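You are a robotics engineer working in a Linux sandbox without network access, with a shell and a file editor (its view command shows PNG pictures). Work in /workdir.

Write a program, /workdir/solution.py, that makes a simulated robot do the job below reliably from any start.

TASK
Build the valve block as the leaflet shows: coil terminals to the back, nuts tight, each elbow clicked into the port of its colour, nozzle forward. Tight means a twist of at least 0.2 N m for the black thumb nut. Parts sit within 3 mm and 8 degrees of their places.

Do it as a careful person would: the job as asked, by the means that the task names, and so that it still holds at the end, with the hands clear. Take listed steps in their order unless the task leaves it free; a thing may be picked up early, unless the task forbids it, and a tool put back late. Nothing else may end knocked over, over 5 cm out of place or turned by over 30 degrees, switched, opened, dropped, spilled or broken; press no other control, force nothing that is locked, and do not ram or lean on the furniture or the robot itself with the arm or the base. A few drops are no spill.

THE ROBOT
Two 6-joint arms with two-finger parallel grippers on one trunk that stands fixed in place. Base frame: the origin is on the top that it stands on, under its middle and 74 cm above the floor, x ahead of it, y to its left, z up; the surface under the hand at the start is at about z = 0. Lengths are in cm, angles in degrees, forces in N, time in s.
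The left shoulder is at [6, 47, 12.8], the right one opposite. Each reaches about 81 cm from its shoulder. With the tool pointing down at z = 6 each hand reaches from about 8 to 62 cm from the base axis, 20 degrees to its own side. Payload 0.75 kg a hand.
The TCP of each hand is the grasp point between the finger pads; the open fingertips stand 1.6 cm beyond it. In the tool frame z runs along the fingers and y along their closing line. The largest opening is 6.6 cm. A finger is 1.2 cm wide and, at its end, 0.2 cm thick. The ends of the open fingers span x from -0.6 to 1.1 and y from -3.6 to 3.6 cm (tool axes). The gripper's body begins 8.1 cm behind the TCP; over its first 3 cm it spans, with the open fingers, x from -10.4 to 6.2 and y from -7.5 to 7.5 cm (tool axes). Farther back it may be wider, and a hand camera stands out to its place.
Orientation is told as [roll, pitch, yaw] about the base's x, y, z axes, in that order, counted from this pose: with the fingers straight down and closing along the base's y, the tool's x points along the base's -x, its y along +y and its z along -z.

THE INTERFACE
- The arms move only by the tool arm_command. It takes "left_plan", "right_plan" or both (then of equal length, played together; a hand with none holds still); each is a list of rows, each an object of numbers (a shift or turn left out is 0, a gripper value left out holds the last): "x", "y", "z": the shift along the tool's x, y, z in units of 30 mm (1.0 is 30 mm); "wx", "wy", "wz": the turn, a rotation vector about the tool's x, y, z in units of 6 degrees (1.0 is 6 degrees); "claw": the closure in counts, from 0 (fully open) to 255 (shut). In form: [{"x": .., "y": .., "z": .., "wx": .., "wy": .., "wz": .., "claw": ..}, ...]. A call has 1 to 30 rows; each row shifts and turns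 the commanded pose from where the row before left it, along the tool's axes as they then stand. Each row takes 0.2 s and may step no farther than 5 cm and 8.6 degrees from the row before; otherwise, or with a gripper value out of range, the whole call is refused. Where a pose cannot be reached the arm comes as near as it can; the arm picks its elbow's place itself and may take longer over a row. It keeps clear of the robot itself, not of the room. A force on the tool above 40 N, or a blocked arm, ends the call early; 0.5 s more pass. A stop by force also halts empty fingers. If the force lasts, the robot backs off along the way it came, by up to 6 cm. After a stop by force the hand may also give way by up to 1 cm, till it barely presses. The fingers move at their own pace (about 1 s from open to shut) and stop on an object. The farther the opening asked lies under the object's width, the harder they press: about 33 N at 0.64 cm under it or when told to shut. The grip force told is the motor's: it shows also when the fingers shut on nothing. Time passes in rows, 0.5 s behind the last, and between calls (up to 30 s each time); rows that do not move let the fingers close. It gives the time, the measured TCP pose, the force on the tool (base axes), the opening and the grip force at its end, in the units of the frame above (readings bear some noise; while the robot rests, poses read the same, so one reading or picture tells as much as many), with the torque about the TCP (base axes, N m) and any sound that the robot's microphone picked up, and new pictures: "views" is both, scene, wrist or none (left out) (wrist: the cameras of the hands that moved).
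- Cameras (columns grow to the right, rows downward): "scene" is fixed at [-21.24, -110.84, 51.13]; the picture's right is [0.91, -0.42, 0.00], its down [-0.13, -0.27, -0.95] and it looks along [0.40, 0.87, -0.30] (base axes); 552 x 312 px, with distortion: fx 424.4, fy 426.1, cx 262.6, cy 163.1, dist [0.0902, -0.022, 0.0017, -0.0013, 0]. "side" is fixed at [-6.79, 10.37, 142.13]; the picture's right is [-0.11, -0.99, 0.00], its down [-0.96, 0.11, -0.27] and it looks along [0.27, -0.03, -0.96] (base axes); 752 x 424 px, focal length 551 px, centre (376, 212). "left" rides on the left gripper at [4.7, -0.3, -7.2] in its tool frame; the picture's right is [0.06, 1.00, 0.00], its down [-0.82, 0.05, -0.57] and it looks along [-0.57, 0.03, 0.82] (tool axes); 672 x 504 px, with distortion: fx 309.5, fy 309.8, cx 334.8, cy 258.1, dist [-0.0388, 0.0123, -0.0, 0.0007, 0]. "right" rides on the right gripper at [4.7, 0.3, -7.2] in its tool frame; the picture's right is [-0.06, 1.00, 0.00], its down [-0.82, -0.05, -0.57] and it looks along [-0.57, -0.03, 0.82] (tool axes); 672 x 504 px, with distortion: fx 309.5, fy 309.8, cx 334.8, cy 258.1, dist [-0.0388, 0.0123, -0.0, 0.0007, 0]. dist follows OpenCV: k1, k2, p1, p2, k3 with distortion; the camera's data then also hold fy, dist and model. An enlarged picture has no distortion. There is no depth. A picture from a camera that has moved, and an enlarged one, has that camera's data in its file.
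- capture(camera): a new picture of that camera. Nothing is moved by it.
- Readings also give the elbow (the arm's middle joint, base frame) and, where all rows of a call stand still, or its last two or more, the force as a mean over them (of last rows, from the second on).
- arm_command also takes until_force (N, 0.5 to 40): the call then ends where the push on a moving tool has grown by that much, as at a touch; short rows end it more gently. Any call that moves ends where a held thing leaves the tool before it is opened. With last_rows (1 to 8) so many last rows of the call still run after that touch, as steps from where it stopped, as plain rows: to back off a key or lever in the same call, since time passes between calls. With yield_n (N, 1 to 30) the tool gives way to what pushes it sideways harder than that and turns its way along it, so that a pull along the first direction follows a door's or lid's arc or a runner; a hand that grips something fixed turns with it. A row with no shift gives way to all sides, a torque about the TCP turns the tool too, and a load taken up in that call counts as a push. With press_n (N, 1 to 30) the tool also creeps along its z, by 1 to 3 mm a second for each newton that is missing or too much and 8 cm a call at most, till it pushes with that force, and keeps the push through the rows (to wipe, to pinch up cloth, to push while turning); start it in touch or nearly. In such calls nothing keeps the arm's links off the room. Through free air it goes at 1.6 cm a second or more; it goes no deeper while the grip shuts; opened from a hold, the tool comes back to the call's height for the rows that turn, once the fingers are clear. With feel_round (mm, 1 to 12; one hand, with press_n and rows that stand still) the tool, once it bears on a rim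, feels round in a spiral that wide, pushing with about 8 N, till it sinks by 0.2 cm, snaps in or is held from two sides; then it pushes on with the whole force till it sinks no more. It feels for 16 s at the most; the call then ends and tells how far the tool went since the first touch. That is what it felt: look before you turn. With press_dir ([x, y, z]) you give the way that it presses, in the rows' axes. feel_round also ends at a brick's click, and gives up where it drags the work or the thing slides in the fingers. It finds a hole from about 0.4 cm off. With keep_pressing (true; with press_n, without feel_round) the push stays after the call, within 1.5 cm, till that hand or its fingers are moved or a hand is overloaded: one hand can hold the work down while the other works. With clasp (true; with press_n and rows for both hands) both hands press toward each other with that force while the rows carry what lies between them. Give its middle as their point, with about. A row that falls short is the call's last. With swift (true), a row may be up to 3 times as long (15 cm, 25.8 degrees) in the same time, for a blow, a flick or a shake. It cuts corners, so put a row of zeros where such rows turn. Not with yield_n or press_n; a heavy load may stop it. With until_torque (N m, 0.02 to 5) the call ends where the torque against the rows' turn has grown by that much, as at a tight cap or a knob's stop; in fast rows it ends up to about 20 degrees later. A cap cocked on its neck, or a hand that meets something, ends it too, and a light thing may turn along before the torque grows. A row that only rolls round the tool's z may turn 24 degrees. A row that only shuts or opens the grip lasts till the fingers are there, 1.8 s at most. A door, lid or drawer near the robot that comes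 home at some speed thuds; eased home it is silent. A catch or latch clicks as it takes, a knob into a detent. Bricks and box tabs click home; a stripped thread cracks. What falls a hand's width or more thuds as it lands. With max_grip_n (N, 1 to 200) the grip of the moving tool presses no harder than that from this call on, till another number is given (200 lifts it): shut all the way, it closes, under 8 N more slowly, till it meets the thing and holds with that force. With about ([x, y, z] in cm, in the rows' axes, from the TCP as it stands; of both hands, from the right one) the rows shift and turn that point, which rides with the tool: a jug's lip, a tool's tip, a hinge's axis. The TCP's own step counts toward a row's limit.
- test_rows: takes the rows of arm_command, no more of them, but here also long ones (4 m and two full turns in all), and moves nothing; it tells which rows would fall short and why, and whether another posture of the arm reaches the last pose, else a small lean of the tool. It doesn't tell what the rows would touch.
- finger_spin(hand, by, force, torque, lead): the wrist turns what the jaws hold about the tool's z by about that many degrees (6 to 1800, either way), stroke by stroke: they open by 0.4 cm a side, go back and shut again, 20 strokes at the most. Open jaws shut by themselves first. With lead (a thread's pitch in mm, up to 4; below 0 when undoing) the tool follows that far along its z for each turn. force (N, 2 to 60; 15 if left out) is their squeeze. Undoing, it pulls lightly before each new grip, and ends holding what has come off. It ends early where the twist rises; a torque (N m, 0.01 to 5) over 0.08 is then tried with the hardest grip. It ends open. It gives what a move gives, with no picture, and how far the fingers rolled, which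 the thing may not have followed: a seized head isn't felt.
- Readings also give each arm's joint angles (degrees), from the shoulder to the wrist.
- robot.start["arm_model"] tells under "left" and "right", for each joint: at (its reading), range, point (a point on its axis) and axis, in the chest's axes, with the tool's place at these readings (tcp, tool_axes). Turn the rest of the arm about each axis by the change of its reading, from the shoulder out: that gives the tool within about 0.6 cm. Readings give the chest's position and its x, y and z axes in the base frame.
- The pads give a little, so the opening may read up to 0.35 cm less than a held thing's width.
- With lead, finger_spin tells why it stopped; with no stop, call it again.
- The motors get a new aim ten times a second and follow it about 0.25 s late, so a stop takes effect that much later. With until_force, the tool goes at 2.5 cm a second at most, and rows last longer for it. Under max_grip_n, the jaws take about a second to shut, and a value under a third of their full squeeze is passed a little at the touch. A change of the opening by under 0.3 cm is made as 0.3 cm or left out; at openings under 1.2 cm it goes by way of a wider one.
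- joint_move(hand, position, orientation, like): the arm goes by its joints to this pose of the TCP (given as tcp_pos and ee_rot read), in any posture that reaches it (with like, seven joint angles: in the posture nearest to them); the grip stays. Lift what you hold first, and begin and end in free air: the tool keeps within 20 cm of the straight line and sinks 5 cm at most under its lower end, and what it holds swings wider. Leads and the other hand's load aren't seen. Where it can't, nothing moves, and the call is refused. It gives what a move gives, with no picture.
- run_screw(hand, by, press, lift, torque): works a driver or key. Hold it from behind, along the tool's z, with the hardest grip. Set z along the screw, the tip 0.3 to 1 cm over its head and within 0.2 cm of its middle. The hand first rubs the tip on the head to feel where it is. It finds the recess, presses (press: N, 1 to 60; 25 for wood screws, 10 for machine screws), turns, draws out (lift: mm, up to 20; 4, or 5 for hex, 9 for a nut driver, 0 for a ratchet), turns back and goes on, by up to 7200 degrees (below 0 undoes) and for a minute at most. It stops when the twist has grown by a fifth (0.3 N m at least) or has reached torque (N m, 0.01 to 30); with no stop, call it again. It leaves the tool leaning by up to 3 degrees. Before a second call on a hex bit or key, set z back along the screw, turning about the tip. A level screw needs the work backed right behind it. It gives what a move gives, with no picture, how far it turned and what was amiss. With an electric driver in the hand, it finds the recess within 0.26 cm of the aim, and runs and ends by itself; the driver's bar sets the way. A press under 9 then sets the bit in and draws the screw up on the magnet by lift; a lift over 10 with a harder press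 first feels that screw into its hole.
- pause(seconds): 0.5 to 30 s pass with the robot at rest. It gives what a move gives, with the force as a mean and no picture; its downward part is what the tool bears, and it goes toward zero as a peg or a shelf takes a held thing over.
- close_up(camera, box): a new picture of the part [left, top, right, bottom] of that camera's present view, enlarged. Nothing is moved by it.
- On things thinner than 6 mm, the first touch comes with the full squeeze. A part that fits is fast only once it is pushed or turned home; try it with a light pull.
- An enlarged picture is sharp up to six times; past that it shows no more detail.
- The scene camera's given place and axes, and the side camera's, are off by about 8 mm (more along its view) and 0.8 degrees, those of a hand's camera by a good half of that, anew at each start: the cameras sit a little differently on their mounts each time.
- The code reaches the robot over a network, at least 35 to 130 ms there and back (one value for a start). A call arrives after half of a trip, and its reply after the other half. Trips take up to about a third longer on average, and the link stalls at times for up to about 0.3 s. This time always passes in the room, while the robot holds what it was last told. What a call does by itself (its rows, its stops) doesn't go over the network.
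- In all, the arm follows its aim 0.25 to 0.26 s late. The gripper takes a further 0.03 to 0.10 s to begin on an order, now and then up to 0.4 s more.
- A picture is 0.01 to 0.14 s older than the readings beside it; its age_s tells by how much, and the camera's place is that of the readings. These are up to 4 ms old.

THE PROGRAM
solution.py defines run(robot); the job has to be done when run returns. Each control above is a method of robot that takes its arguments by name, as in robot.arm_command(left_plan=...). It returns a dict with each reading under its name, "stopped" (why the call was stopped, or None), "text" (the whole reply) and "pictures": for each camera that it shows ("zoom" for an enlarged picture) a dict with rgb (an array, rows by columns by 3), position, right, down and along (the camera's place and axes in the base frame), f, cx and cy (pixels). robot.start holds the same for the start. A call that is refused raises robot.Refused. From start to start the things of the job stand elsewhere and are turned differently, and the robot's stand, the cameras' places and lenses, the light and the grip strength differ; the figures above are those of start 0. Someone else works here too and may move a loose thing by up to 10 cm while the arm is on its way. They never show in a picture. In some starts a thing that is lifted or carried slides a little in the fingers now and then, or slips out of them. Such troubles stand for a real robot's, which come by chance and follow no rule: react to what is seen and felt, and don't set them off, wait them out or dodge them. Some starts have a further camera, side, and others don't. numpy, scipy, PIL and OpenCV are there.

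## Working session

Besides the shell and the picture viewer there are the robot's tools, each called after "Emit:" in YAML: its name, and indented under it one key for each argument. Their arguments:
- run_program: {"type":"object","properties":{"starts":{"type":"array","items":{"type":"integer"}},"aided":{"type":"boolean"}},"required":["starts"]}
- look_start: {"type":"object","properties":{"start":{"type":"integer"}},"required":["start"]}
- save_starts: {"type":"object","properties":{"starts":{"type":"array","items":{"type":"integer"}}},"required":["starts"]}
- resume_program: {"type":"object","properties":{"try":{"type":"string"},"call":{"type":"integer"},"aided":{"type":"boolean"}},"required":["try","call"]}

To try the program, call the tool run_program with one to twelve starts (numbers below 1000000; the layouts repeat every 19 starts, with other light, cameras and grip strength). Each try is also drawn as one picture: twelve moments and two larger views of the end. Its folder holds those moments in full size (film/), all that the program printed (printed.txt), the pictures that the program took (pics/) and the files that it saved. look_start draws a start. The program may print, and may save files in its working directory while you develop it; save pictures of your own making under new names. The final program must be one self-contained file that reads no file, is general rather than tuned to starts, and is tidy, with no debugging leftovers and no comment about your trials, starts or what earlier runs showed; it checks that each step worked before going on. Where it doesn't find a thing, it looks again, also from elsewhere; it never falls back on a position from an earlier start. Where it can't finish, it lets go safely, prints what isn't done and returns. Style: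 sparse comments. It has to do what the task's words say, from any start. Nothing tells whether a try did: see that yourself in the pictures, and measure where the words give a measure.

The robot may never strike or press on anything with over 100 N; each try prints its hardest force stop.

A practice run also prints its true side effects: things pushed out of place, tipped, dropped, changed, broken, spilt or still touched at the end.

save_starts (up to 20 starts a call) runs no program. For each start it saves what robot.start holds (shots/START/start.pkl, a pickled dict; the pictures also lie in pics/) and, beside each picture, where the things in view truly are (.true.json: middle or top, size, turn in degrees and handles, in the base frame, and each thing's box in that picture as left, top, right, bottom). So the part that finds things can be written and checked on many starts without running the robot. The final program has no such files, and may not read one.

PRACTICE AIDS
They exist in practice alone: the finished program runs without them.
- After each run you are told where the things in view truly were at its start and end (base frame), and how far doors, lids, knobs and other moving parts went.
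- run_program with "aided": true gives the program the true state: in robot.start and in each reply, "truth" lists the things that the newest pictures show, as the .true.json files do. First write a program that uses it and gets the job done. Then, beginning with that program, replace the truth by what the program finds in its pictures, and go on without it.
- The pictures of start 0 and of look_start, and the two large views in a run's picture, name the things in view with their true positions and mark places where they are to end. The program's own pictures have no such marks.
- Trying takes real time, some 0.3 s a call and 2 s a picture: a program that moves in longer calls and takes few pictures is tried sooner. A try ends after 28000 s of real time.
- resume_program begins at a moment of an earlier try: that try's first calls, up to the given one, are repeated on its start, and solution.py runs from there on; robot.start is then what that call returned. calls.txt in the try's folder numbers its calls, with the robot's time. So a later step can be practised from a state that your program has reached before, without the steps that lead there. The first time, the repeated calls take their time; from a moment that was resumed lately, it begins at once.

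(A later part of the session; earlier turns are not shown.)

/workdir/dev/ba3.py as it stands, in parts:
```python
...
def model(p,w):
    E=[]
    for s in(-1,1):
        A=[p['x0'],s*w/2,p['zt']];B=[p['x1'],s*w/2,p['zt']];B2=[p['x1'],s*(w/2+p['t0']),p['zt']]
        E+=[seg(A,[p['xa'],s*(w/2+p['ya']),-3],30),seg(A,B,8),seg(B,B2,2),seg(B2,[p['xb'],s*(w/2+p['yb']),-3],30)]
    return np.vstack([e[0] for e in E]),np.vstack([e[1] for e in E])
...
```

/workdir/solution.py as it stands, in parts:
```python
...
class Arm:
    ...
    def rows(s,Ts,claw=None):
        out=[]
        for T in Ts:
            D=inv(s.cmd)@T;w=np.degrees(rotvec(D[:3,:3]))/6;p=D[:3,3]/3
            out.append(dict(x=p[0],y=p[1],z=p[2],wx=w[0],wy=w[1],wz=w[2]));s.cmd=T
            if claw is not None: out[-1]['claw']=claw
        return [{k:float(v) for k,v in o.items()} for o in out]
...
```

View /tmp/a.png

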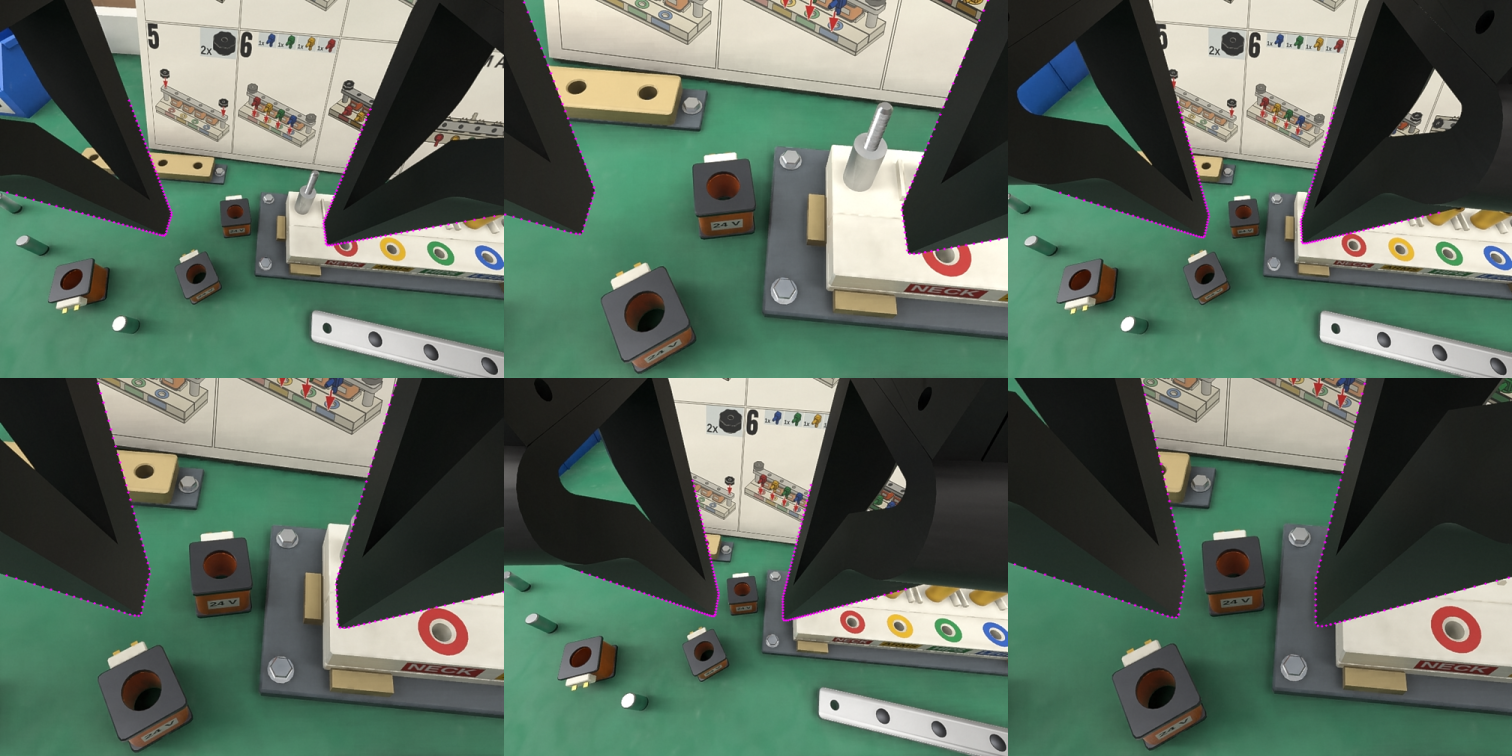

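```bash
cd /workdir/dev; python3 - <<'E'
import json,glob
seen=set()
for f in glob.glob('../shots/*/pics/*.true.json'):
    for t in json.load(open(f))['things']:
        if t['name'] not in seen or (t['name'].endswith('elbow') and t['tilt']!=90 or t['name'].endswith('elbow') and t['centre'][2]>1) and (t['name'],tuple(t['centre'])) not in seen:
            seen.add(t['name']);seen.add((t['name'],tuple(t['centre'])))
            if 'elbow' in t['name'] or t['name'] in('leaflet',) or 'rack' in t['name']: print(f.split('/')[2],t)
print({s for s in seen if isinstance(s,str)})
E
cat > a_geo.py <<'E'
"""Builds the air valve block with the two wrist cameras. Lengths are in cm, angles in degrees."""
import itertools

import cv2
import numpy as np
from scipy.optimize import least_squares
from scipy.spatial.transform import Rotation

DOWN = np.diag([-1.0, 1.0, -1.0])


class Trouble(Exception):
    pass


# ---------------------------------------------------------------- geometry

def turn(axis, deg):
    a = np.radians(np.asarray(deg, float))
    i, j = (axis + 1) % 3, (axis + 2) % 3
    R = np.zeros(a.shape + (3, 3))
    R[..., axis, axis] = 1
    R[..., i, i] = R[..., j, j] = np.cos(a)
    R[..., j, i], R[..., i, j] = np.sin(a), -np.sin(a)
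    return R


def rx(deg):
    return turn(0, deg)


def ry(deg):
    return turn(1, deg)


def rz(deg):
    return turn(2, deg)


def rot(vec):
    return cv2.Rodrigues(np.radians(np.asarray(vec, float)))[0]


def rotvec(R):
    return np.degrees(Rotation.from_matrix(R).as_rotvec())


def frame(p=(0, 0, 0), R=np.eye(3)):
    p = np.asarray(p, float)
    T = np.zeros(np.broadcast_shapes(p.shape[:-1], R.shape[:-2]) + (4, 4))
    T[..., :3, :3], T[..., :3, 3], T[..., 3, 3] = R, p, 1
    return T


def inv(T):
    R = np.swapaxes(T[..., :3, :3], -1, -2)
    return frame(-np.einsum('...ij,...j->...i', R, T[..., :3, 3]), R)


def at(T, P):
    return np.asarray(P, float) @ T[:3, :3].T + T[:3, 3]


def twist(d):
    return frame(d[:3], rot(d[3:6]))


def offset(A, B):
    D = inv(A) @ B
    return np.r_[D[:3, 3], rotvec(D[:3, :3])]


def raised(T, dz):
    return frame((0, 0, dz)) @ T


def heading(v):
    return np.degrees(np.arctan2(v[..., 1], v[..., 0]))


def wrap(deg):
    return (deg + 180) % 360 - 180


def norm(v):
    return np.linalg.norm(v, axis=-1)


def tool(p, yaw=0.0, pitch=0.0, roll=0.0):
    return frame(p, rz(yaw) @ ry(pitch) @ rx(roll) @ DOWN)


def between(A, B, t):
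    return frame(A[:3, 3] + t * (B[:3, 3] - A[:3, 3]), A[:3, :3] @ rot(t * offset(A, B)[3:]))


class Chain:
    """Waist, shoulder, elbow and a three-axis wrist."""

    def __init__(self, model, chest):
        pts = np.array(model['point']) + chest
        self.shoulder = pts[1]
        upper = pts[3] - pts[1]
        self.links = norm(upper), norm(pts[5] - pts[3]), norm(model['tcp'] + np.array(chest) - pts[5])
        self.crook = np.degrees(np.arctan2(norm(upper[:2]), upper[2])) - model['at'][1]
        self.limits = np.array(model['range'])[[0, 1, 3, 4, 5, 6]]

    def points(self, q):
        base = rz(q[..., 0])
        fore = base @ ry(q[..., 1] + q[..., 2])
        elbow = self.shoulder + self.links[0] * (base @ ry(q[..., 1] + self.crook))[..., 2]
        return elbow, elbow + self.links[1] * fore[..., 2], fore @ rz(q[..., 3]) @ ry(q[..., 4]) @ rz(q[..., 5])

    def fk(self, q):
        _, wrist, R = self.points(np.asarray(q, float))
        return frame(wrist + self.links[2] * R[..., 2], R)

    def ik(self, T):
        """Joint angles, and by how much the wrist lies inside the arm's reach."""
        a, b, c = self.links
        w = T[..., :3, 3] - c * T[..., :3, 2] - self.shoulder
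        d = np.minimum(norm(w), a + b - 1e-6)
        bend = np.degrees(np.arccos(np.clip((d * d - a * a - b * b) / (2 * a * b), -1, 1)))
        upper = np.degrees(np.arctan2(norm(w[..., :2]), w[..., 2])
                           - np.arccos(np.clip((d * d + a * a - b * b) / (2 * a * d), -1, 1)))
        W = np.swapaxes(rz(heading(w)) @ ry(upper + bend), -1, -2) @ T[..., :3, :3]
        wrist = np.degrees([np.arctan2(W[..., 1, 2], W[..., 0, 2]), np.arccos(np.clip(W[..., 2, 2], -1, 1)),
                            np.arctan2(W[..., 2, 1], -W[..., 2, 0])])
        return np.stack([heading(w), upper - self.crook, bend + self.crook, *wrist], -1), a + b - norm(w)
E
cat > e4.py <<'E'
import pickle
SLACK=np.array([.3,.45,.35,.2,.25,.35])
class A:
    def __init__(s,robot,h):
        s.robot=robot;s.h=h;s.k=Chain(robot.start['arm_model'][h],robot.start['chest position']);s.r=robot.start;s.lag=np.zeros(6);s.n=0
    @property
    def T(s): return frame(s.r[s.h+'_tcp_pos'],Rotation.from_euler('xyz',s.r[s.h+'_ee_rot'],degrees=True).as_matrix()@DOWN)
    @property
    def q(s): return s.k.ik(s.T)[0]
    def play(s,qs):
        T=s.k.fk(s.q+s.lag);rows=[]
        for q in qs:
            N=s.k.fk(q);d=offset(T,N)/[3,3,3,6,6,6];rows.append(dict(zip(('x','y','z','wx','wy','wz'),map(float,d))));T=N
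        s.r=s.robot.arm_command(**{s.h+'_plan':rows});s.n+=1
        s.raw=qs[-1]-s.q;s.lag=np.clip(s.raw,-SLACK,SLACK)
    def go(s,T):
        q=s.k.ik(T)[0];q0=s.q+s.lag;q=q+SLACK*np.sign(q-s.q)
        n=int(np.abs(q-q0).max()/3)+2;s.play([q0+(q-q0)*i/n for i in range(1,n+1)])
    def trim(s,T,mode,tol=.03):
        out=[]
        for it in range(10):
            e=T[:3,3]-s.T[:3,3];out.append(norm(e[:2]))
            if norm(e[:2])<tol and abs(e[2])<.15: break
            q=s.q
            if mode=='cart':
                s.play([s.k.ik(frame(e*np.array([1,1,.5]))@s.k.fk(q+s.lag))[0]]);s.lag=s.raw;continue
            J=np.array([np.r_[(s.k.fk(q+.01*u)-s.k.fk(q))[:3,3],rotvec(s.k.fk(q+.01*u)[:3,:3]@s.k.fk(q)[:3,:3].T)]/.01 for u in np.eye(6)]).T
            E=np.r_[e,rotvec(T[:3,:3]@s.T[:3,:3].T)]/[tol,tol,.12,.7,.7,.7];Jw=J/np.array([tol,tol,.12,.7,.7,.7])[:,None]
            best=None
            noise=dict(a=.1,b=.1,c=.2,all=0)[mode]
            for use in itertools.product((0,1),repeat=6):
                u=np.array(use,bool)
                if not u.any() or mode=='all' and not u.all(): continue
                d=np.zeros(6);d[u]=np.linalg.lstsq(Jw[:,u],E,rcond=None)[0]
                c=((Jw@d-E)**2).sum()+((Jw[:,u]*noise)**2).sum()
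                if best is None or c<best[0]: best=c,d
            d=best[1];k=dict(a=1,b=.7,c=1,all=1)[mode]
            edge=np.where(np.sign(d)*s.raw>SLACK*k,s.lag,np.sign(d)*SLACK*k)
            s.play([q+np.where(d!=0,d+edge,s.lag*.6)]*2)
        s.lag=np.clip(s.lag,-SLACK,SLACK)
        return out
def run(robot):
    a=A(robot,'left');rng=np.random.default_rng(0);log=[]
    for c in ([30,5,10],[41,3,10],[15,25,7]):
        for mode in('cart','all','a','b','c'):
            for i in range(4):
                T=tool(c+rng.normal(size=3)*[1,1,.1]);a.go(raised(T,1.5));a.go(T);o=a.trim(T,mode);T1=a.T
                a.go(raised(T1,-.4));log.append((c,mode,o,(a.T-T1)[:3,3]))
    pickle.dump(log,open('log.pkl','wb'))
E
cat a_geo.py e4.py > ../solution.py
```

```text
3 {'name': 'red hose elbow', 'centre': [43.6, -34.1, 0.8], 'size': [1.6, 3.2, 3.3], 'yaw': 86.0, 'tilt': 90, 'foot_top_z': [0.0, 1.6], 'box': [553, 262, 572, 280]}
3 {'name': 'yellow hose elbow', 'centre': [30.8, -19.8, 0.8], 'size': [1.6, 3.2, 3.3], 'yaw': 28.0, 'tilt': 90, 'foot_top_z': [0.0, 1.6], 'box': [454, 293, 475, 310]}
3 {'name': 'green hose elbow', 'centre': [53.1, -20.9, 0.8], 'size': [1.6, 3.2, 3.3], 'yaw': -142.0, 'tilt': 90, 'foot_top_z': [0.0, 1.6], 'box': [504, 193, 521, 209]}
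3 {'name': 'blue hose elbow', 'centre': [39.2, -11.6, 0.8], 'size': [1.6, 3.2, 3.3], 'yaw': -59.0, 'tilt': 90, 'foot_top_z': [0.0, 1.6], 'box': [431, 233, 448, 251]}
8 {'name': 'leaflet', 'centre': [50.5, -6.8, 13.3], 'size': [42.0, 19.3, 26.5], 'yaw': -87.0, 'tilt': 0, 'foot_top_z': [0.0, 26.5], 'box': [300, 0, 519, 93]}
5 {'name': 'green hose elbow', 'centre': [32.5, -12.1, 1.0], 'size': [1.6, 3.2, 3.3], 'yaw': 90.0, 'tilt': 70, 'foot_top_z': [-0.5, 2.5], 'box': [407, 284, 421, 297]}
17 {'name': 'blue hose elbow', 'centre': [31.7, -20.3, 2.2], 'size': [1.6, 3.2, 3.3], 'yaw': -90.0, 'tilt': 0, 'foot_top_z': [0.5, 3.8], 'box': [469, 187, 478, 202]}
14 {'name': 'red hose elbow', 'centre': [36.5, -17.9, 1.3], 'size': [1.6, 3.2, 3.3], 'yaw': 86.0, 'tilt': 90, 'foot_top_z': [0.0, 2.5], 'box': [468, 208, 486, 226]}
18 {'name': 'red hose elbow', 'centre': [26.2, -17.4, 1.3], 'size': [1.6, 3.2, 3.3], 'yaw': 163.0, 'tilt': 90, 'foot_top_z': [0.0, 2.5], 'box': [514, 264, 536, 284]}
16 {'name': 'green hose elbow', 'centre': [41.7, -29.1, 2.2], 'size': [1.6, 3.2, 3.3], 'yaw': -90.0, 'tilt': 0, 'foot_top_z': [0.5, 3.8], 'box': [259, 301, 269, 315]}
16 {'name': 'blue hose elbow', 'centre': [41.7, -20.3, 2.2], 'size': [1.6, 3.2, 3.3], 'yaw': -90.0, 'tilt': 0, 'foot_top_z': [0.5, 3.8], 'box': [295, 285, 304, 300]}
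{'valve plunger', 'blue hose elbow', 'green hose elbow', 'clamp bar', 'black thumb nut', 'leaflet', 'valve coil', 'air fitting', 'red hose elbow', 'air manifold', 'yellow hose elbow'}
```

Emit:
run_program:
  starts: [0]

```text
start 0: the program crashed; ended at 448 s after 434 calls; force stops 0; side effects: none; picture: runs/008_start0/film.png
truly, at the start (base frame, cm): valve plunger middle [29.2, 14.9, 1.4], turned 38.0 degrees; valve coil middle [49.2, -6.2, 1.4], turned -152.0 degrees; valve plunger middle [48.5, 14.1, 1.4], turned -91.0 degrees; valve coil middle [55.4, 30.0, 1.4], turned 125.0 degrees; valve plunger middle [29.8, 37.2, 1.4], turned -23.0 degrees; valve coil middle [35.8, 22.6, 1.4], turned -157.0 degrees; valve plunger middle [17.1, 24.6, 1.4], turned 27.0 degrees; valve coil middle [38.7, 38.6, 1.4], turned -12.0 degrees; clamp bar middle [30.1, -8.4, 0.5], turned -101.0 degrees; red hose elbow middle [62.5, -23.8, 0.8], turned 105.0 degrees; yellow hose elbow middle [57.6, -23.6, 0.8], turned 4.0 degrees; green hose elbow middle [49.3, -12.8, 0.8], turned -136.0 degrees; blue hose elbow middle [53.6, -31.9, 0.8], turned -179.0 degrees; black thumb nut middle [49.4, 7.1, 0.8], turned -166.0 degrees; black thumb nut middle [40.1, -23.9, 0.8], turned -166.0 degrees; air manifold middle [41.4, 0.0, 4.6], turned -90.0 degrees
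truly, at the end (base frame, cm): valve plunger middle [29.2, 14.9, 1.4], turned 38.0 degrees; valve coil middle [49.2, -6.2, 1.4], turned -152.0 degrees; valve plunger middle [48.5, 14.1, 1.4], turned -91.0 degrees; valve coil middle [55.4, 30.0, 1.4], turned 125.0 degrees; valve plunger middle [29.8, 37.2, 1.4], turned -23.0 degrees; valve coil middle [35.8, 22.6, 1.4], turned -157.0 degrees; valve plunger middle [17.1, 24.6, 1.4], turned 27.0 degrees; valve coil middle [38.7, 38.6, 1.4], turned -12.0 degrees; clamp bar middle [30.1, -8.4, 0.5], turned -101.0 degrees; red hose elbow middle [62.5, -23.8, 0.8], turned 105.0 degrees; yellow hose elbow middle [57.6, -23.6, 0.8], turned 4.0 degrees; green hose elbow middle [49.3, -12.8, 0.8], turned -136.0 degrees; blue hose elbow middle [53.6, -31.9, 0.8], turned -179.0 degrees; black thumb nut middle [49.4, 7.1, 0.8], turned -166.0 degrees; black thumb nut middle [40.1, -23.9, 0.8], turned -166.0 degrees; air manifold middle [41.4, 0.0, 4.6], turned -90.0 degrees
Traceback (most recent call last):
  File "solution.py", line 176, in run
    T=tool(c+rng.normal(size=3)*[1,1,.1]);a.go(raised(T,1.5));a.go(T);o=a.trim(T,mode);T1=a.T
                                          ~~~~^^^^^^^^^^^^^^^
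  File "solution.py", line 147, in go
    n=int(np.abs(q-q0).max()/3)+2;s.play([q0+(q-q0)*i/n for i in range(1,n+1)])
                                  ~~~~~~^^^^^^^^^^^^^^^^^^^^^^^^^^^^^^^^^^^^^^^
  File "solution.py", line 143, in play
    s.r=s.robot.arm_command(**{s.h+'_plan':rows});s.n+=1
        ~~~~~~~~~~~~~~~~~~~^^^^^^^^^^^^^^^^^^^^^^
Refused: the rows must be a list of 1 to 30 entries
```

```bash
cd /workdir; R=$(ls -d runs/* | tail -1); python3 - <<E
import pickle,numpy as np,glob
L=pickle.load(open('$R/log.pkl','rb'))
for mode in('cart','all','a','b','c'):
  print(mode)
  for l in L:
    if l[1]==mode: print('  ',l[0][0],' '.join('%d'%round(100*x) for x in l[2]),'|',np.round(l[3]*100).astype(int))
E
```

```text
Traceback (most recent call last):
  File "<stdin>", line 2, in <module>
FileNotFoundError: [Errno 2] No such file or directory: 'runs/008_start0/log.pkl'
```

```bash
cd /workdir; ls; ls dev runs; cat dev/a_geo.py; cat dev/e4.py
```

```text
dev
lm.py
mont.py
pics
runs
shots
solution.py
start0
summ.py
dev:
a_geo.py
ba1.pkl
ba1.py
ba2.pkl
ba2.py
ba3.py
cal1.py
e1.py
e2.py
e3.py
e4.py
kin.py
vis0.py

runs:
002_start0
003_start0
004_start0
005_start0
006_start1
007_start1
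008_start0
"""Builds the air valve block with the two wrist cameras. Lengths are in cm, angles in degrees."""
import itertools

import cv2
import numpy as np
from scipy.optimize import least_squares
from scipy.spatial.transform import Rotation

DOWN = np.diag([-1.0, 1.0, -1.0])


class Trouble(Exception):
    pass


# ---------------------------------------------------------------- geometry

def turn(axis, deg):
    a = np.radians(np.asarray(deg, float))
    i, j = (axis + 1) % 3, (axis + 2) % 3
    R = np.zeros(a.shape + (3, 3))
    R[..., axis, axis] = 1
    R[..., i, i] = R[..., j, j] = np.cos(a)
    R[..., j, i], R[..., i, j] = np.sin(a), -np.sin(a)
    return R


def rx(deg):
    return turn(0, deg)


def ry(deg):
    return turn(1, deg)


def rz(deg):
    return turn(2, deg)


def rot(vec):
    return cv2.Rodrigues(np.radians(np.asarray(vec, float)))[0]


def rotvec(R):
    return np.degrees(Rotation.from_matrix(R).as_rotvec())


def frame(p=(0, 0, 0), R=np.eye(3)):
    p = np.asarray(p, float)
    T = np.zeros(np.broadcast_shapes(p.shape[:-1], R.shape[:-2]) + (4, 4))
    T[..., :3, :3], T[..., :3, 3], T[..., 3, 3] = R, p, 1
    return T


def inv(T):
    R = np.swapaxes(T[..., :3, :3], -1, -2)
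    return frame(-np.einsum('...ij,...j->...i', R, T[..., :3, 3]), R)


def at(T, P):
    return np.asarray(P, float) @ T[:3, :3].T + T[:3, 3]


def twist(d):
    return frame(d[:3], rot(d[3:6]))


def offset(A, B):
    D = inv(A) @ B
    return np.r_[D[:3, 3], rotvec(D[:3, :3])]


def raised(T, dz):
    return frame((0, 0, dz)) @ T


def heading(v):
    return np.degrees(np.arctan2(v[..., 1], v[..., 0]))


def wrap(deg):
    return (deg + 180) % 360 - 180


def norm(v):
    return np.linalg.norm(v, axis=-1)


def tool(p, yaw=0.0, pitch=0.0, roll=0.0):
    return frame(p, rz(yaw) @ ry(pitch) @ rx(roll) @ DOWN)


def between(A, B, t):
    return frame(A[:3, 3] + t * (B[:3, 3] - A[:3, 3]), A[:3, :3] @ rot(t * offset(A, B)[3:]))


class Chain:
    """Waist, shoulder, elbow and a three-axis wrist."""

    def __init__(self, model, chest):
        pts = np.array(model['point']) + chest
        self.shoulder = pts[1]
        upper = pts[3] - pts[1]
        self.links = norm(upper), norm(pts[5] - pts[3]), norm(model['tcp'] + np.array(chest) - pts[5])
        self.crook = np.degrees(np.arctan2(norm(upper[:2]), upper[2])) - model['at'][1]
        self.limits = np.array(model['range'])[[0, 1, 3, 4, 5, 6]]

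    def points(self, q):
        base = rz(q[..., 0])
        fore = base @ ry(q[..., 1] + q[..., 2])
        elbow = self.shoulder + self.links[0] * (base @ ry(q[..., 1] + self.crook))[..., 2]
        return elbow, elbow + self.links[1] * fore[..., 2], fore @ rz(q[..., 3]) @ ry(q[..., 4]) @ rz(q[..., 5])

    def fk(self, q):
        _, wrist, R = self.points(np.asarray(q, float))
        return frame(wrist + self.links[2] * R[..., 2], R)

    def ik(self, T):
        """Joint angles, and by how much the wrist lies inside the arm's reach."""
        a, b, c = self.links
        w = T[..., :3, 3] - c * T[..., :3, 2] - self.shoulder
        d = np.minimum(norm(w), a + b - 1e-6)
        bend = np.degrees(np.arccos(np.clip((d * d - a * a - b * b) / (2 * a * b), -1, 1)))
        upper = np.degrees(np.arctan2(norm(w[..., :2]), w[..., 2])
                           - np.arccos(np.clip((d * d + a * a - b * b) / (2 * a * d), -1, 1)))
        W = np.swapaxes(rz(heading(w)) @ ry(upper + bend), -1, -2) @ T[..., :3, :3]
        wrist = np.degrees([np.arctan2(W[..., 1, 2], W[..., 0, 2]), np.arccos(np.clip(W[..., 2, 2], -1, 1)),
                            np.arctan2(W[..., 2, 1], -W[..., 2, 0])])
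        return np.stack([heading(w), upper - self.crook, bend + self.crook, *wrist], -1), a + b - norm(w)
import pickle
SLACK=np.array([.3,.45,.35,.2,.25,.35])
class A:
    def __init__(s,robot,h):
        s.robot=robot;s.h=h;s.k=Chain(robot.start['arm_model'][h],robot.start['chest position']);s.r=robot.start;s.lag=np.zeros(6);s.n=0
    @property
    def T(s): return frame(s.r[s.h+'_tcp_pos'],Rotation.from_euler('xyz',s.r[s.h+'_ee_rot'],degrees=True).as_matrix()@DOWN)
    @property
    def q(s): return s.k.ik(s.T)[0]
    def play(s,qs):
        T=s.k.fk(s.q+s.lag);rows=[]
        for q in qs:
            N=s.k.fk(q);d=offset(T,N)/[3,3,3,6,6,6];rows.append(dict(zip(('x','y','z','wx','wy','wz'),map(float,d))));T=N
        s.r=s.robot.arm_command(**{s.h+'_plan':rows});s.n+=1
        s.raw=qs[-1]-s.q;s.lag=np.clip(s.raw,-SLACK,SLACK)
    def go(s,T):
        q=s.k.ik(T)[0];q0=s.q+s.lag;q=q+SLACK*np.sign(q-s.q)
        n=int(np.abs(q-q0).max()/3)+2;s.play([q0+(q-q0)*i/n for i in range(1,n+1)])
    def trim(s,T,mode,tol=.03):
        out=[]
        for it in range(10):
            e=T[:3,3]-s.T[:3,3];out.append(norm(e[:2]))
            if norm(e[:2])<tol and abs(e[2])<.15: break
            q=s.q
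            if mode=='cart':
                s.play([s.k.ik(frame(e*np.array([1,1,.5]))@s.k.fk(q+s.lag))[0]]);s.lag=s.raw;continue
            J=np.array([np.r_[(s.k.fk(q+.01*u)-s.k.fk(q))[:3,3],rotvec(s.k.fk(q+.01*u)[:3,:3]@s.k.fk(q)[:3,:3].T)]/.01 for u in np.eye(6)]).T
            E=np.r_[e,rotvec(T[:3,:3]@s.T[:3,:3].T)]/[tol,tol,.12,.7,.7,.7];Jw=J/np.array([tol,tol,.12,.7,.7,.7])[:,None]
            best=None
            noise=dict(a=.1,b=.1,c=.2,all=0)[mode]
            for use in itertools.product((0,1),repeat=6):
                u=np.array(use,bool)
                if not u.any() or mode=='all' and not u.all(): continue
                d=np.zeros(6);d[u]=np.linalg.lstsq(Jw[:,u],E,rcond=None)[0]
                c=((Jw@d-E)**2).sum()+((Jw[:,u]*noise)**2).sum()
                if best is None or c<best[0]: best=c,d
            d=best[1];k=dict(a=1,b=.7,c=1,all=1)[mode]
            edge=np.where(np.sign(d)*s.raw>SLACK*k,s.lag,np.sign(d)*SLACK*k)
            s.play([q+np.where(d!=0,d+edge,s.lag*.6)]*2)
        s.lag=np.clip(s.lag,-SLACK,SLACK)
        return out
def run(robot):
    a=A(robot,'left');rng=np.random.default_rng(0);log=[]
    for c in ([30,5,10],[41,3,10],[15,25,7]):
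        for mode in('cart','all','a','b','c'):
            for i in range(4):
                T=tool(c+rng.normal(size=3)*[1,1,.1]);a.go(raised(T,1.5));a.go(T);o=a.trim(T,mode);T1=a.T
                a.go(raised(T1,-.4));log.append((c,mode,o,(a.T-T1)[:3,3]))
    pickle.dump(log,open('log.pkl','wb'))
```

```bash
cd /workdir; cat dev/vis0.py; cat dev/ba1.py; cat dev/cal1.py
```

```text
from kin import *
class View:
    def __init__(s,pic):
        s.rgb=pic['rgb'];s.f=pic['f'];s.c=np.array([pic['cx'],pic['cy']])
        if 'dist' in pic:
            K=np.array([[pic['f'],0,pic['cx']],[0,pic['fy'],pic['cy']],[0,0,1]]);K2=K.copy();K2[1,1]=s.f
            s.rgb=cv2.undistort(s.rgb,K,pic['dist'],None,K2)
        s.T=frame(pic['position'],Rot.from_matrix(np.c_[pic['right'],pic['down'],pic['along']]).as_matrix())
        s.img=cv2.GaussianBlur(s.rgb.astype(np.float32),(0,0),.7)
    def px(s,P): return P[...,:2]/P[...,2:]*s.f+s.c
    def ray(s,uv): 
        uv=np.asarray(uv,float);return np.concatenate([(uv-s.c)/s.f,np.ones(uv.shape[:-1]+(1,))],-1)
    def sample(s,uv):
        return cv2.remap(s.img,uv[...,0].astype(np.float32),uv[...,1].astype(np.float32),cv2.INTER_LINEAR,borderMode=cv2.BORDER_REPLICATE)
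def circle(c,r,n=40,a0=0,a1=360):
    a=np.radians(a0+(a1-a0)*(np.arange(n)+.5)/n);u=np.c_[np.cos(a),np.sin(a),0*a]
    return np.asarray(c,float)+r*u,np.c_[-u[:,1],u[:,0],0*a]
def seg(a,b,n=10):
    a=np.asarray(a,float);b=np.asarray(b,float);t=(np.arange(n)+.5)/n
    return a+t[:,None]*(b-a),np.tile((b-a)/np.linalg.norm(b-a),(n,1))
def sides(c,r,z0,z1,eye,n=8):
    d=eye[:2]-c[:2];L=np.linalg.norm(d);a=np.arctan2(d[1],d[0]);b=np.arccos(min(r/L,1))
    out=[]
    for g in(a+b,a-b):
        p=c[:2]+r*np.array([np.cos(g),np.sin(g)]);out.append(seg([*p,z0],[*p,z1],n))
    return out
def search(v,M,P,Tn,rng,thr=3):
    Pc=at(M,P);uv=v.px(Pc);t=v.px(at(M,P+.01*Tn))-uv;t/=np.linalg.norm(t,axis=1)[:,None]+1e-12
    n=np.c_[t[:,1],-t[:,0]];s=np.arange(-rng-1,rng+1.01,.5)
    pr=sum(v.sample(uv[:,None]+s[None,:,None]*n[:,None]+k*t[:,None]) for k in(-1,0,1))/3
    g=np.linalg.norm(pr[:,2:]-pr[:,:-2],axis=2);s=s[1:-1]
    i=1+np.argmax((g*np.exp(-.5*(s/rng)**2))[:,1:-1],1);k=np.arange(len(i))
    a,b,c=g[k,i-1],g[k,i],g[k,i+1];off=s[i]+.5*np.clip((a-c)/(2*(a-2*b+c)-1e-9),-1,1)
    h,w=v.rgb.shape[:2]
    ok=(b>thr)&(b>=a)&(b>=c)&(uv[:,0]>3)&(uv[:,0]<w-4)&(uv[:,1]>3)&(uv[:,1]<h-4)&(Pc[:,2]>1)&(pr.max(2).min(1)>v.dark)
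    return uv+off[:,None]*n,n,ok
View.dark=45
def nudge(M,d): return M@frame(d[:3],rot(d[3:]))
def draw(v,M,P,ok=None,k=2,img=None,col=(255,0,255)):
    im=cv2.resize(v.rgb,None,fx=k,fy=k,interpolation=cv2.INTER_CUBIC) if img is None else img
    for i,u in enumerate(v.px(at(M,P))):
        if np.abs(u).max()<5000: cv2.circle(im,tuple(np.round(((u+.5)*k-.5)*16).astype(int)),16,col if ok is None or ok[i] else (0,255,255),-1,cv2.LINE_AA,4)
    return im
from vis0 import *
from scipy.optimize import least_squares
from PIL import Image
np.set_printoptions(precision=3,suppress=True,linewidth=200)
L=[l for l in pickle.load(open('../runs/006_start1/log.pkl','rb'))]
par=dict(top=3.0,px=-2.45,pitch=4.0,ro=1.05,ri=.58,tx=.65,tr=.7,th=2.6,sy=9.6,sr=.7,sh=2.8,ur=.3,x0=-4.15,x1=2.45,hl=10.8)
def model(p,eye,lev=9):
    E=[]
    for i in range(4):
        y=(1.5-i)*p['pitch']
        E+= [circle([p['px'],y,p['top']],p['ro']),circle([p['px'],y,p['top']],p['ri'],20)]
        if lev>0:
            c=np.array([p['tx'],y]);a=np.degrees(np.arctan2(*(eye[:2]-c)[::-1]))
            E+=sides(c,p['tr'],p['top']+.1,p['top']+p['th']-.1,eye)+[circle([*c,p['top']],p['tr'],10,a-70,a+70),circle([*c,p['top']+p['th']],p['tr']-.04,12,a+110,a+250)]
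    if lev>1:
        for y in(-p['sy'],p['sy']):
            c=np.array([p['tx'],y]);E+=sides(c,p['sr'],p['top']+.3,p['top']+p['sh']-.2,eye)+sides(c,p['ur'],7.0,8.2,eye)
    return np.vstack([e[0] for e in E]),np.vstack([e[1] for e in E])
def rings(v):
    hsv=cv2.cvtColor(v.rgb,cv2.COLOR_RGB2HSV);m=((hsv[...,1]>95)&(hsv[...,2]>60)).astype(np.uint8)
    cs,hi=cv2.findContours(m,cv2.RETR_CCOMP,cv2.CHAIN_APPROX_NONE);out={}
    for c,h in zip(cs,hi[0]):
        if h[3]<0 and h[2]>=0 and len(c)>40:
            e=cv2.fitEllipse(c);A=np.pi*e[1][0]*e[1][1]/4
            if abs(cv2.contourArea(c)/A-1)<.03 and e[1][0]/e[1][1]>.6:
                u=np.array(e[0]);hu=np.median(hsv[c[:,0,1],c[:,0,0],0]);k=0 if hu<12 or hu>160 else 1 if hu<40 else 2 if hu<90 else 3
                out[k]=(u,e[1][1])
    return out
def fit(v,M,p,lev,rngs,M0=None,w=30):
    for rng in rngs:
        P,Tn=model(p,inv(M)[:3,3],lev);q,n,ok=search(v,M,P,Tn,rng)
        def f(d):
            N=nudge(M,d);return np.r_[((v.px(at(N,P[ok]))-q[ok])*n[ok]).sum(1),w*rotvec(M0[:3,:3].T@N[:3,:3]) if M0 is not None else []]
        r=least_squares(f,np.zeros(6),loss='cauchy',f_scale=max(.3,rng/5));M=nudge(M,r.x)
    return M,np.median(np.abs(r.fun)),ok.sum()
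if __name__=='__main__':
  V=[]
  for l in L:
    v=View(l['pic']);rg=rings(v)
    M0=inv(v.T)@frame([31.4,0,0])
    if len(rg)<2: print('skip');continue
    def f(d):
        N=nudge(M0,d);return np.r_[np.concatenate([v.px(at(N,[par['px'],(1.5-k)*4,par['top']]))-u for k,(u,_) in rg.items()]),d[3:]*10,d[:3]*.3]
    M=nudge(M0,least_squares(f,np.zeros(6)).x)
    M,e,n=fit(v,M,par,0,[5,3,3,2],M0)
    print(l['h'],l['tag'],l['z'],len(rg),e,n,(v.T@M)[:3,3],np.degrees(rotvec((v.T@M)[:3,:3])))
    V.append((l,v,M))
  pickle.dump([(l,M) for l,v,M in V],open('ba1.pkl','wb'))
  ims=[draw(v,M,model(par,inv(M)[:3,3])[0],k=1)[::-1,::-1] for l,v,M in V if l['z']==2][1:7]
  Image.fromarray(np.vstack([np.hstack(ims[i:i+2]) for i in(0,2,4)])).save('/tmp/a.png')
from vis0 import *
from scipy.optimize import least_squares
np.set_printoptions(precision=3,suppress=True,linewidth=200)
D=pickle.load(open('ba2.pkl','rb'));start=pickle.load(open('../shots/1/start.pkl','rb'))
for h in('left','right'):
    k=Kin(start,h);d=[(l,M,View(l['pic']).T) for l,M in D if l['h']==h and l['z']==1]
    mounts=np.array([np.r_[(inv(l['T'])@Tc)[:3,3],np.degrees(rotvec((inv(l['T'])@Tc)[:3,:3]))] for l,M,Tc in d]);print(mounts.mean(0),mounts.std(0))
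    print('q diff',np.array([l['q']-np.array(l['r'][h+'_joint angles'])[USE] for l,M,Tc in d]).std(0))
    def res(x,mode):
        out=[]
        for l,M,Tc in d:
            q=l['q'];T,J=k.fk(q,True);g=J[2]*57.3/30
            qq=q+x[:6]+(x[12:18]*g if mode>0 else 0)
            C=k.fk(qq)@inv(l['T'])@Tc@frame(x[6:9],rot(np.radians(x[9:12])))
            W=C@M;out.append(np.r_[(W[:3,3]-[31.4+x[18],x[19],x[20]])*10,np.degrees(rotvec(W[:3,:3]))*3])
        return np.r_[np.concatenate(out),x[:6]*.1,x[6:9]*1,x[9:12]*1,x[12:18]*.1,x[18:]*[1,10,10]]
    for mode in(0,1):
        r=least_squares(res,np.zeros(21),args=(mode,));e=r.fun[:6*len(d)].reshape(-1,6)
        print(h,mode,r.x,'rms mm/3deg',e.std(0))
    print(e/[1,1,1,3,3,3])
```

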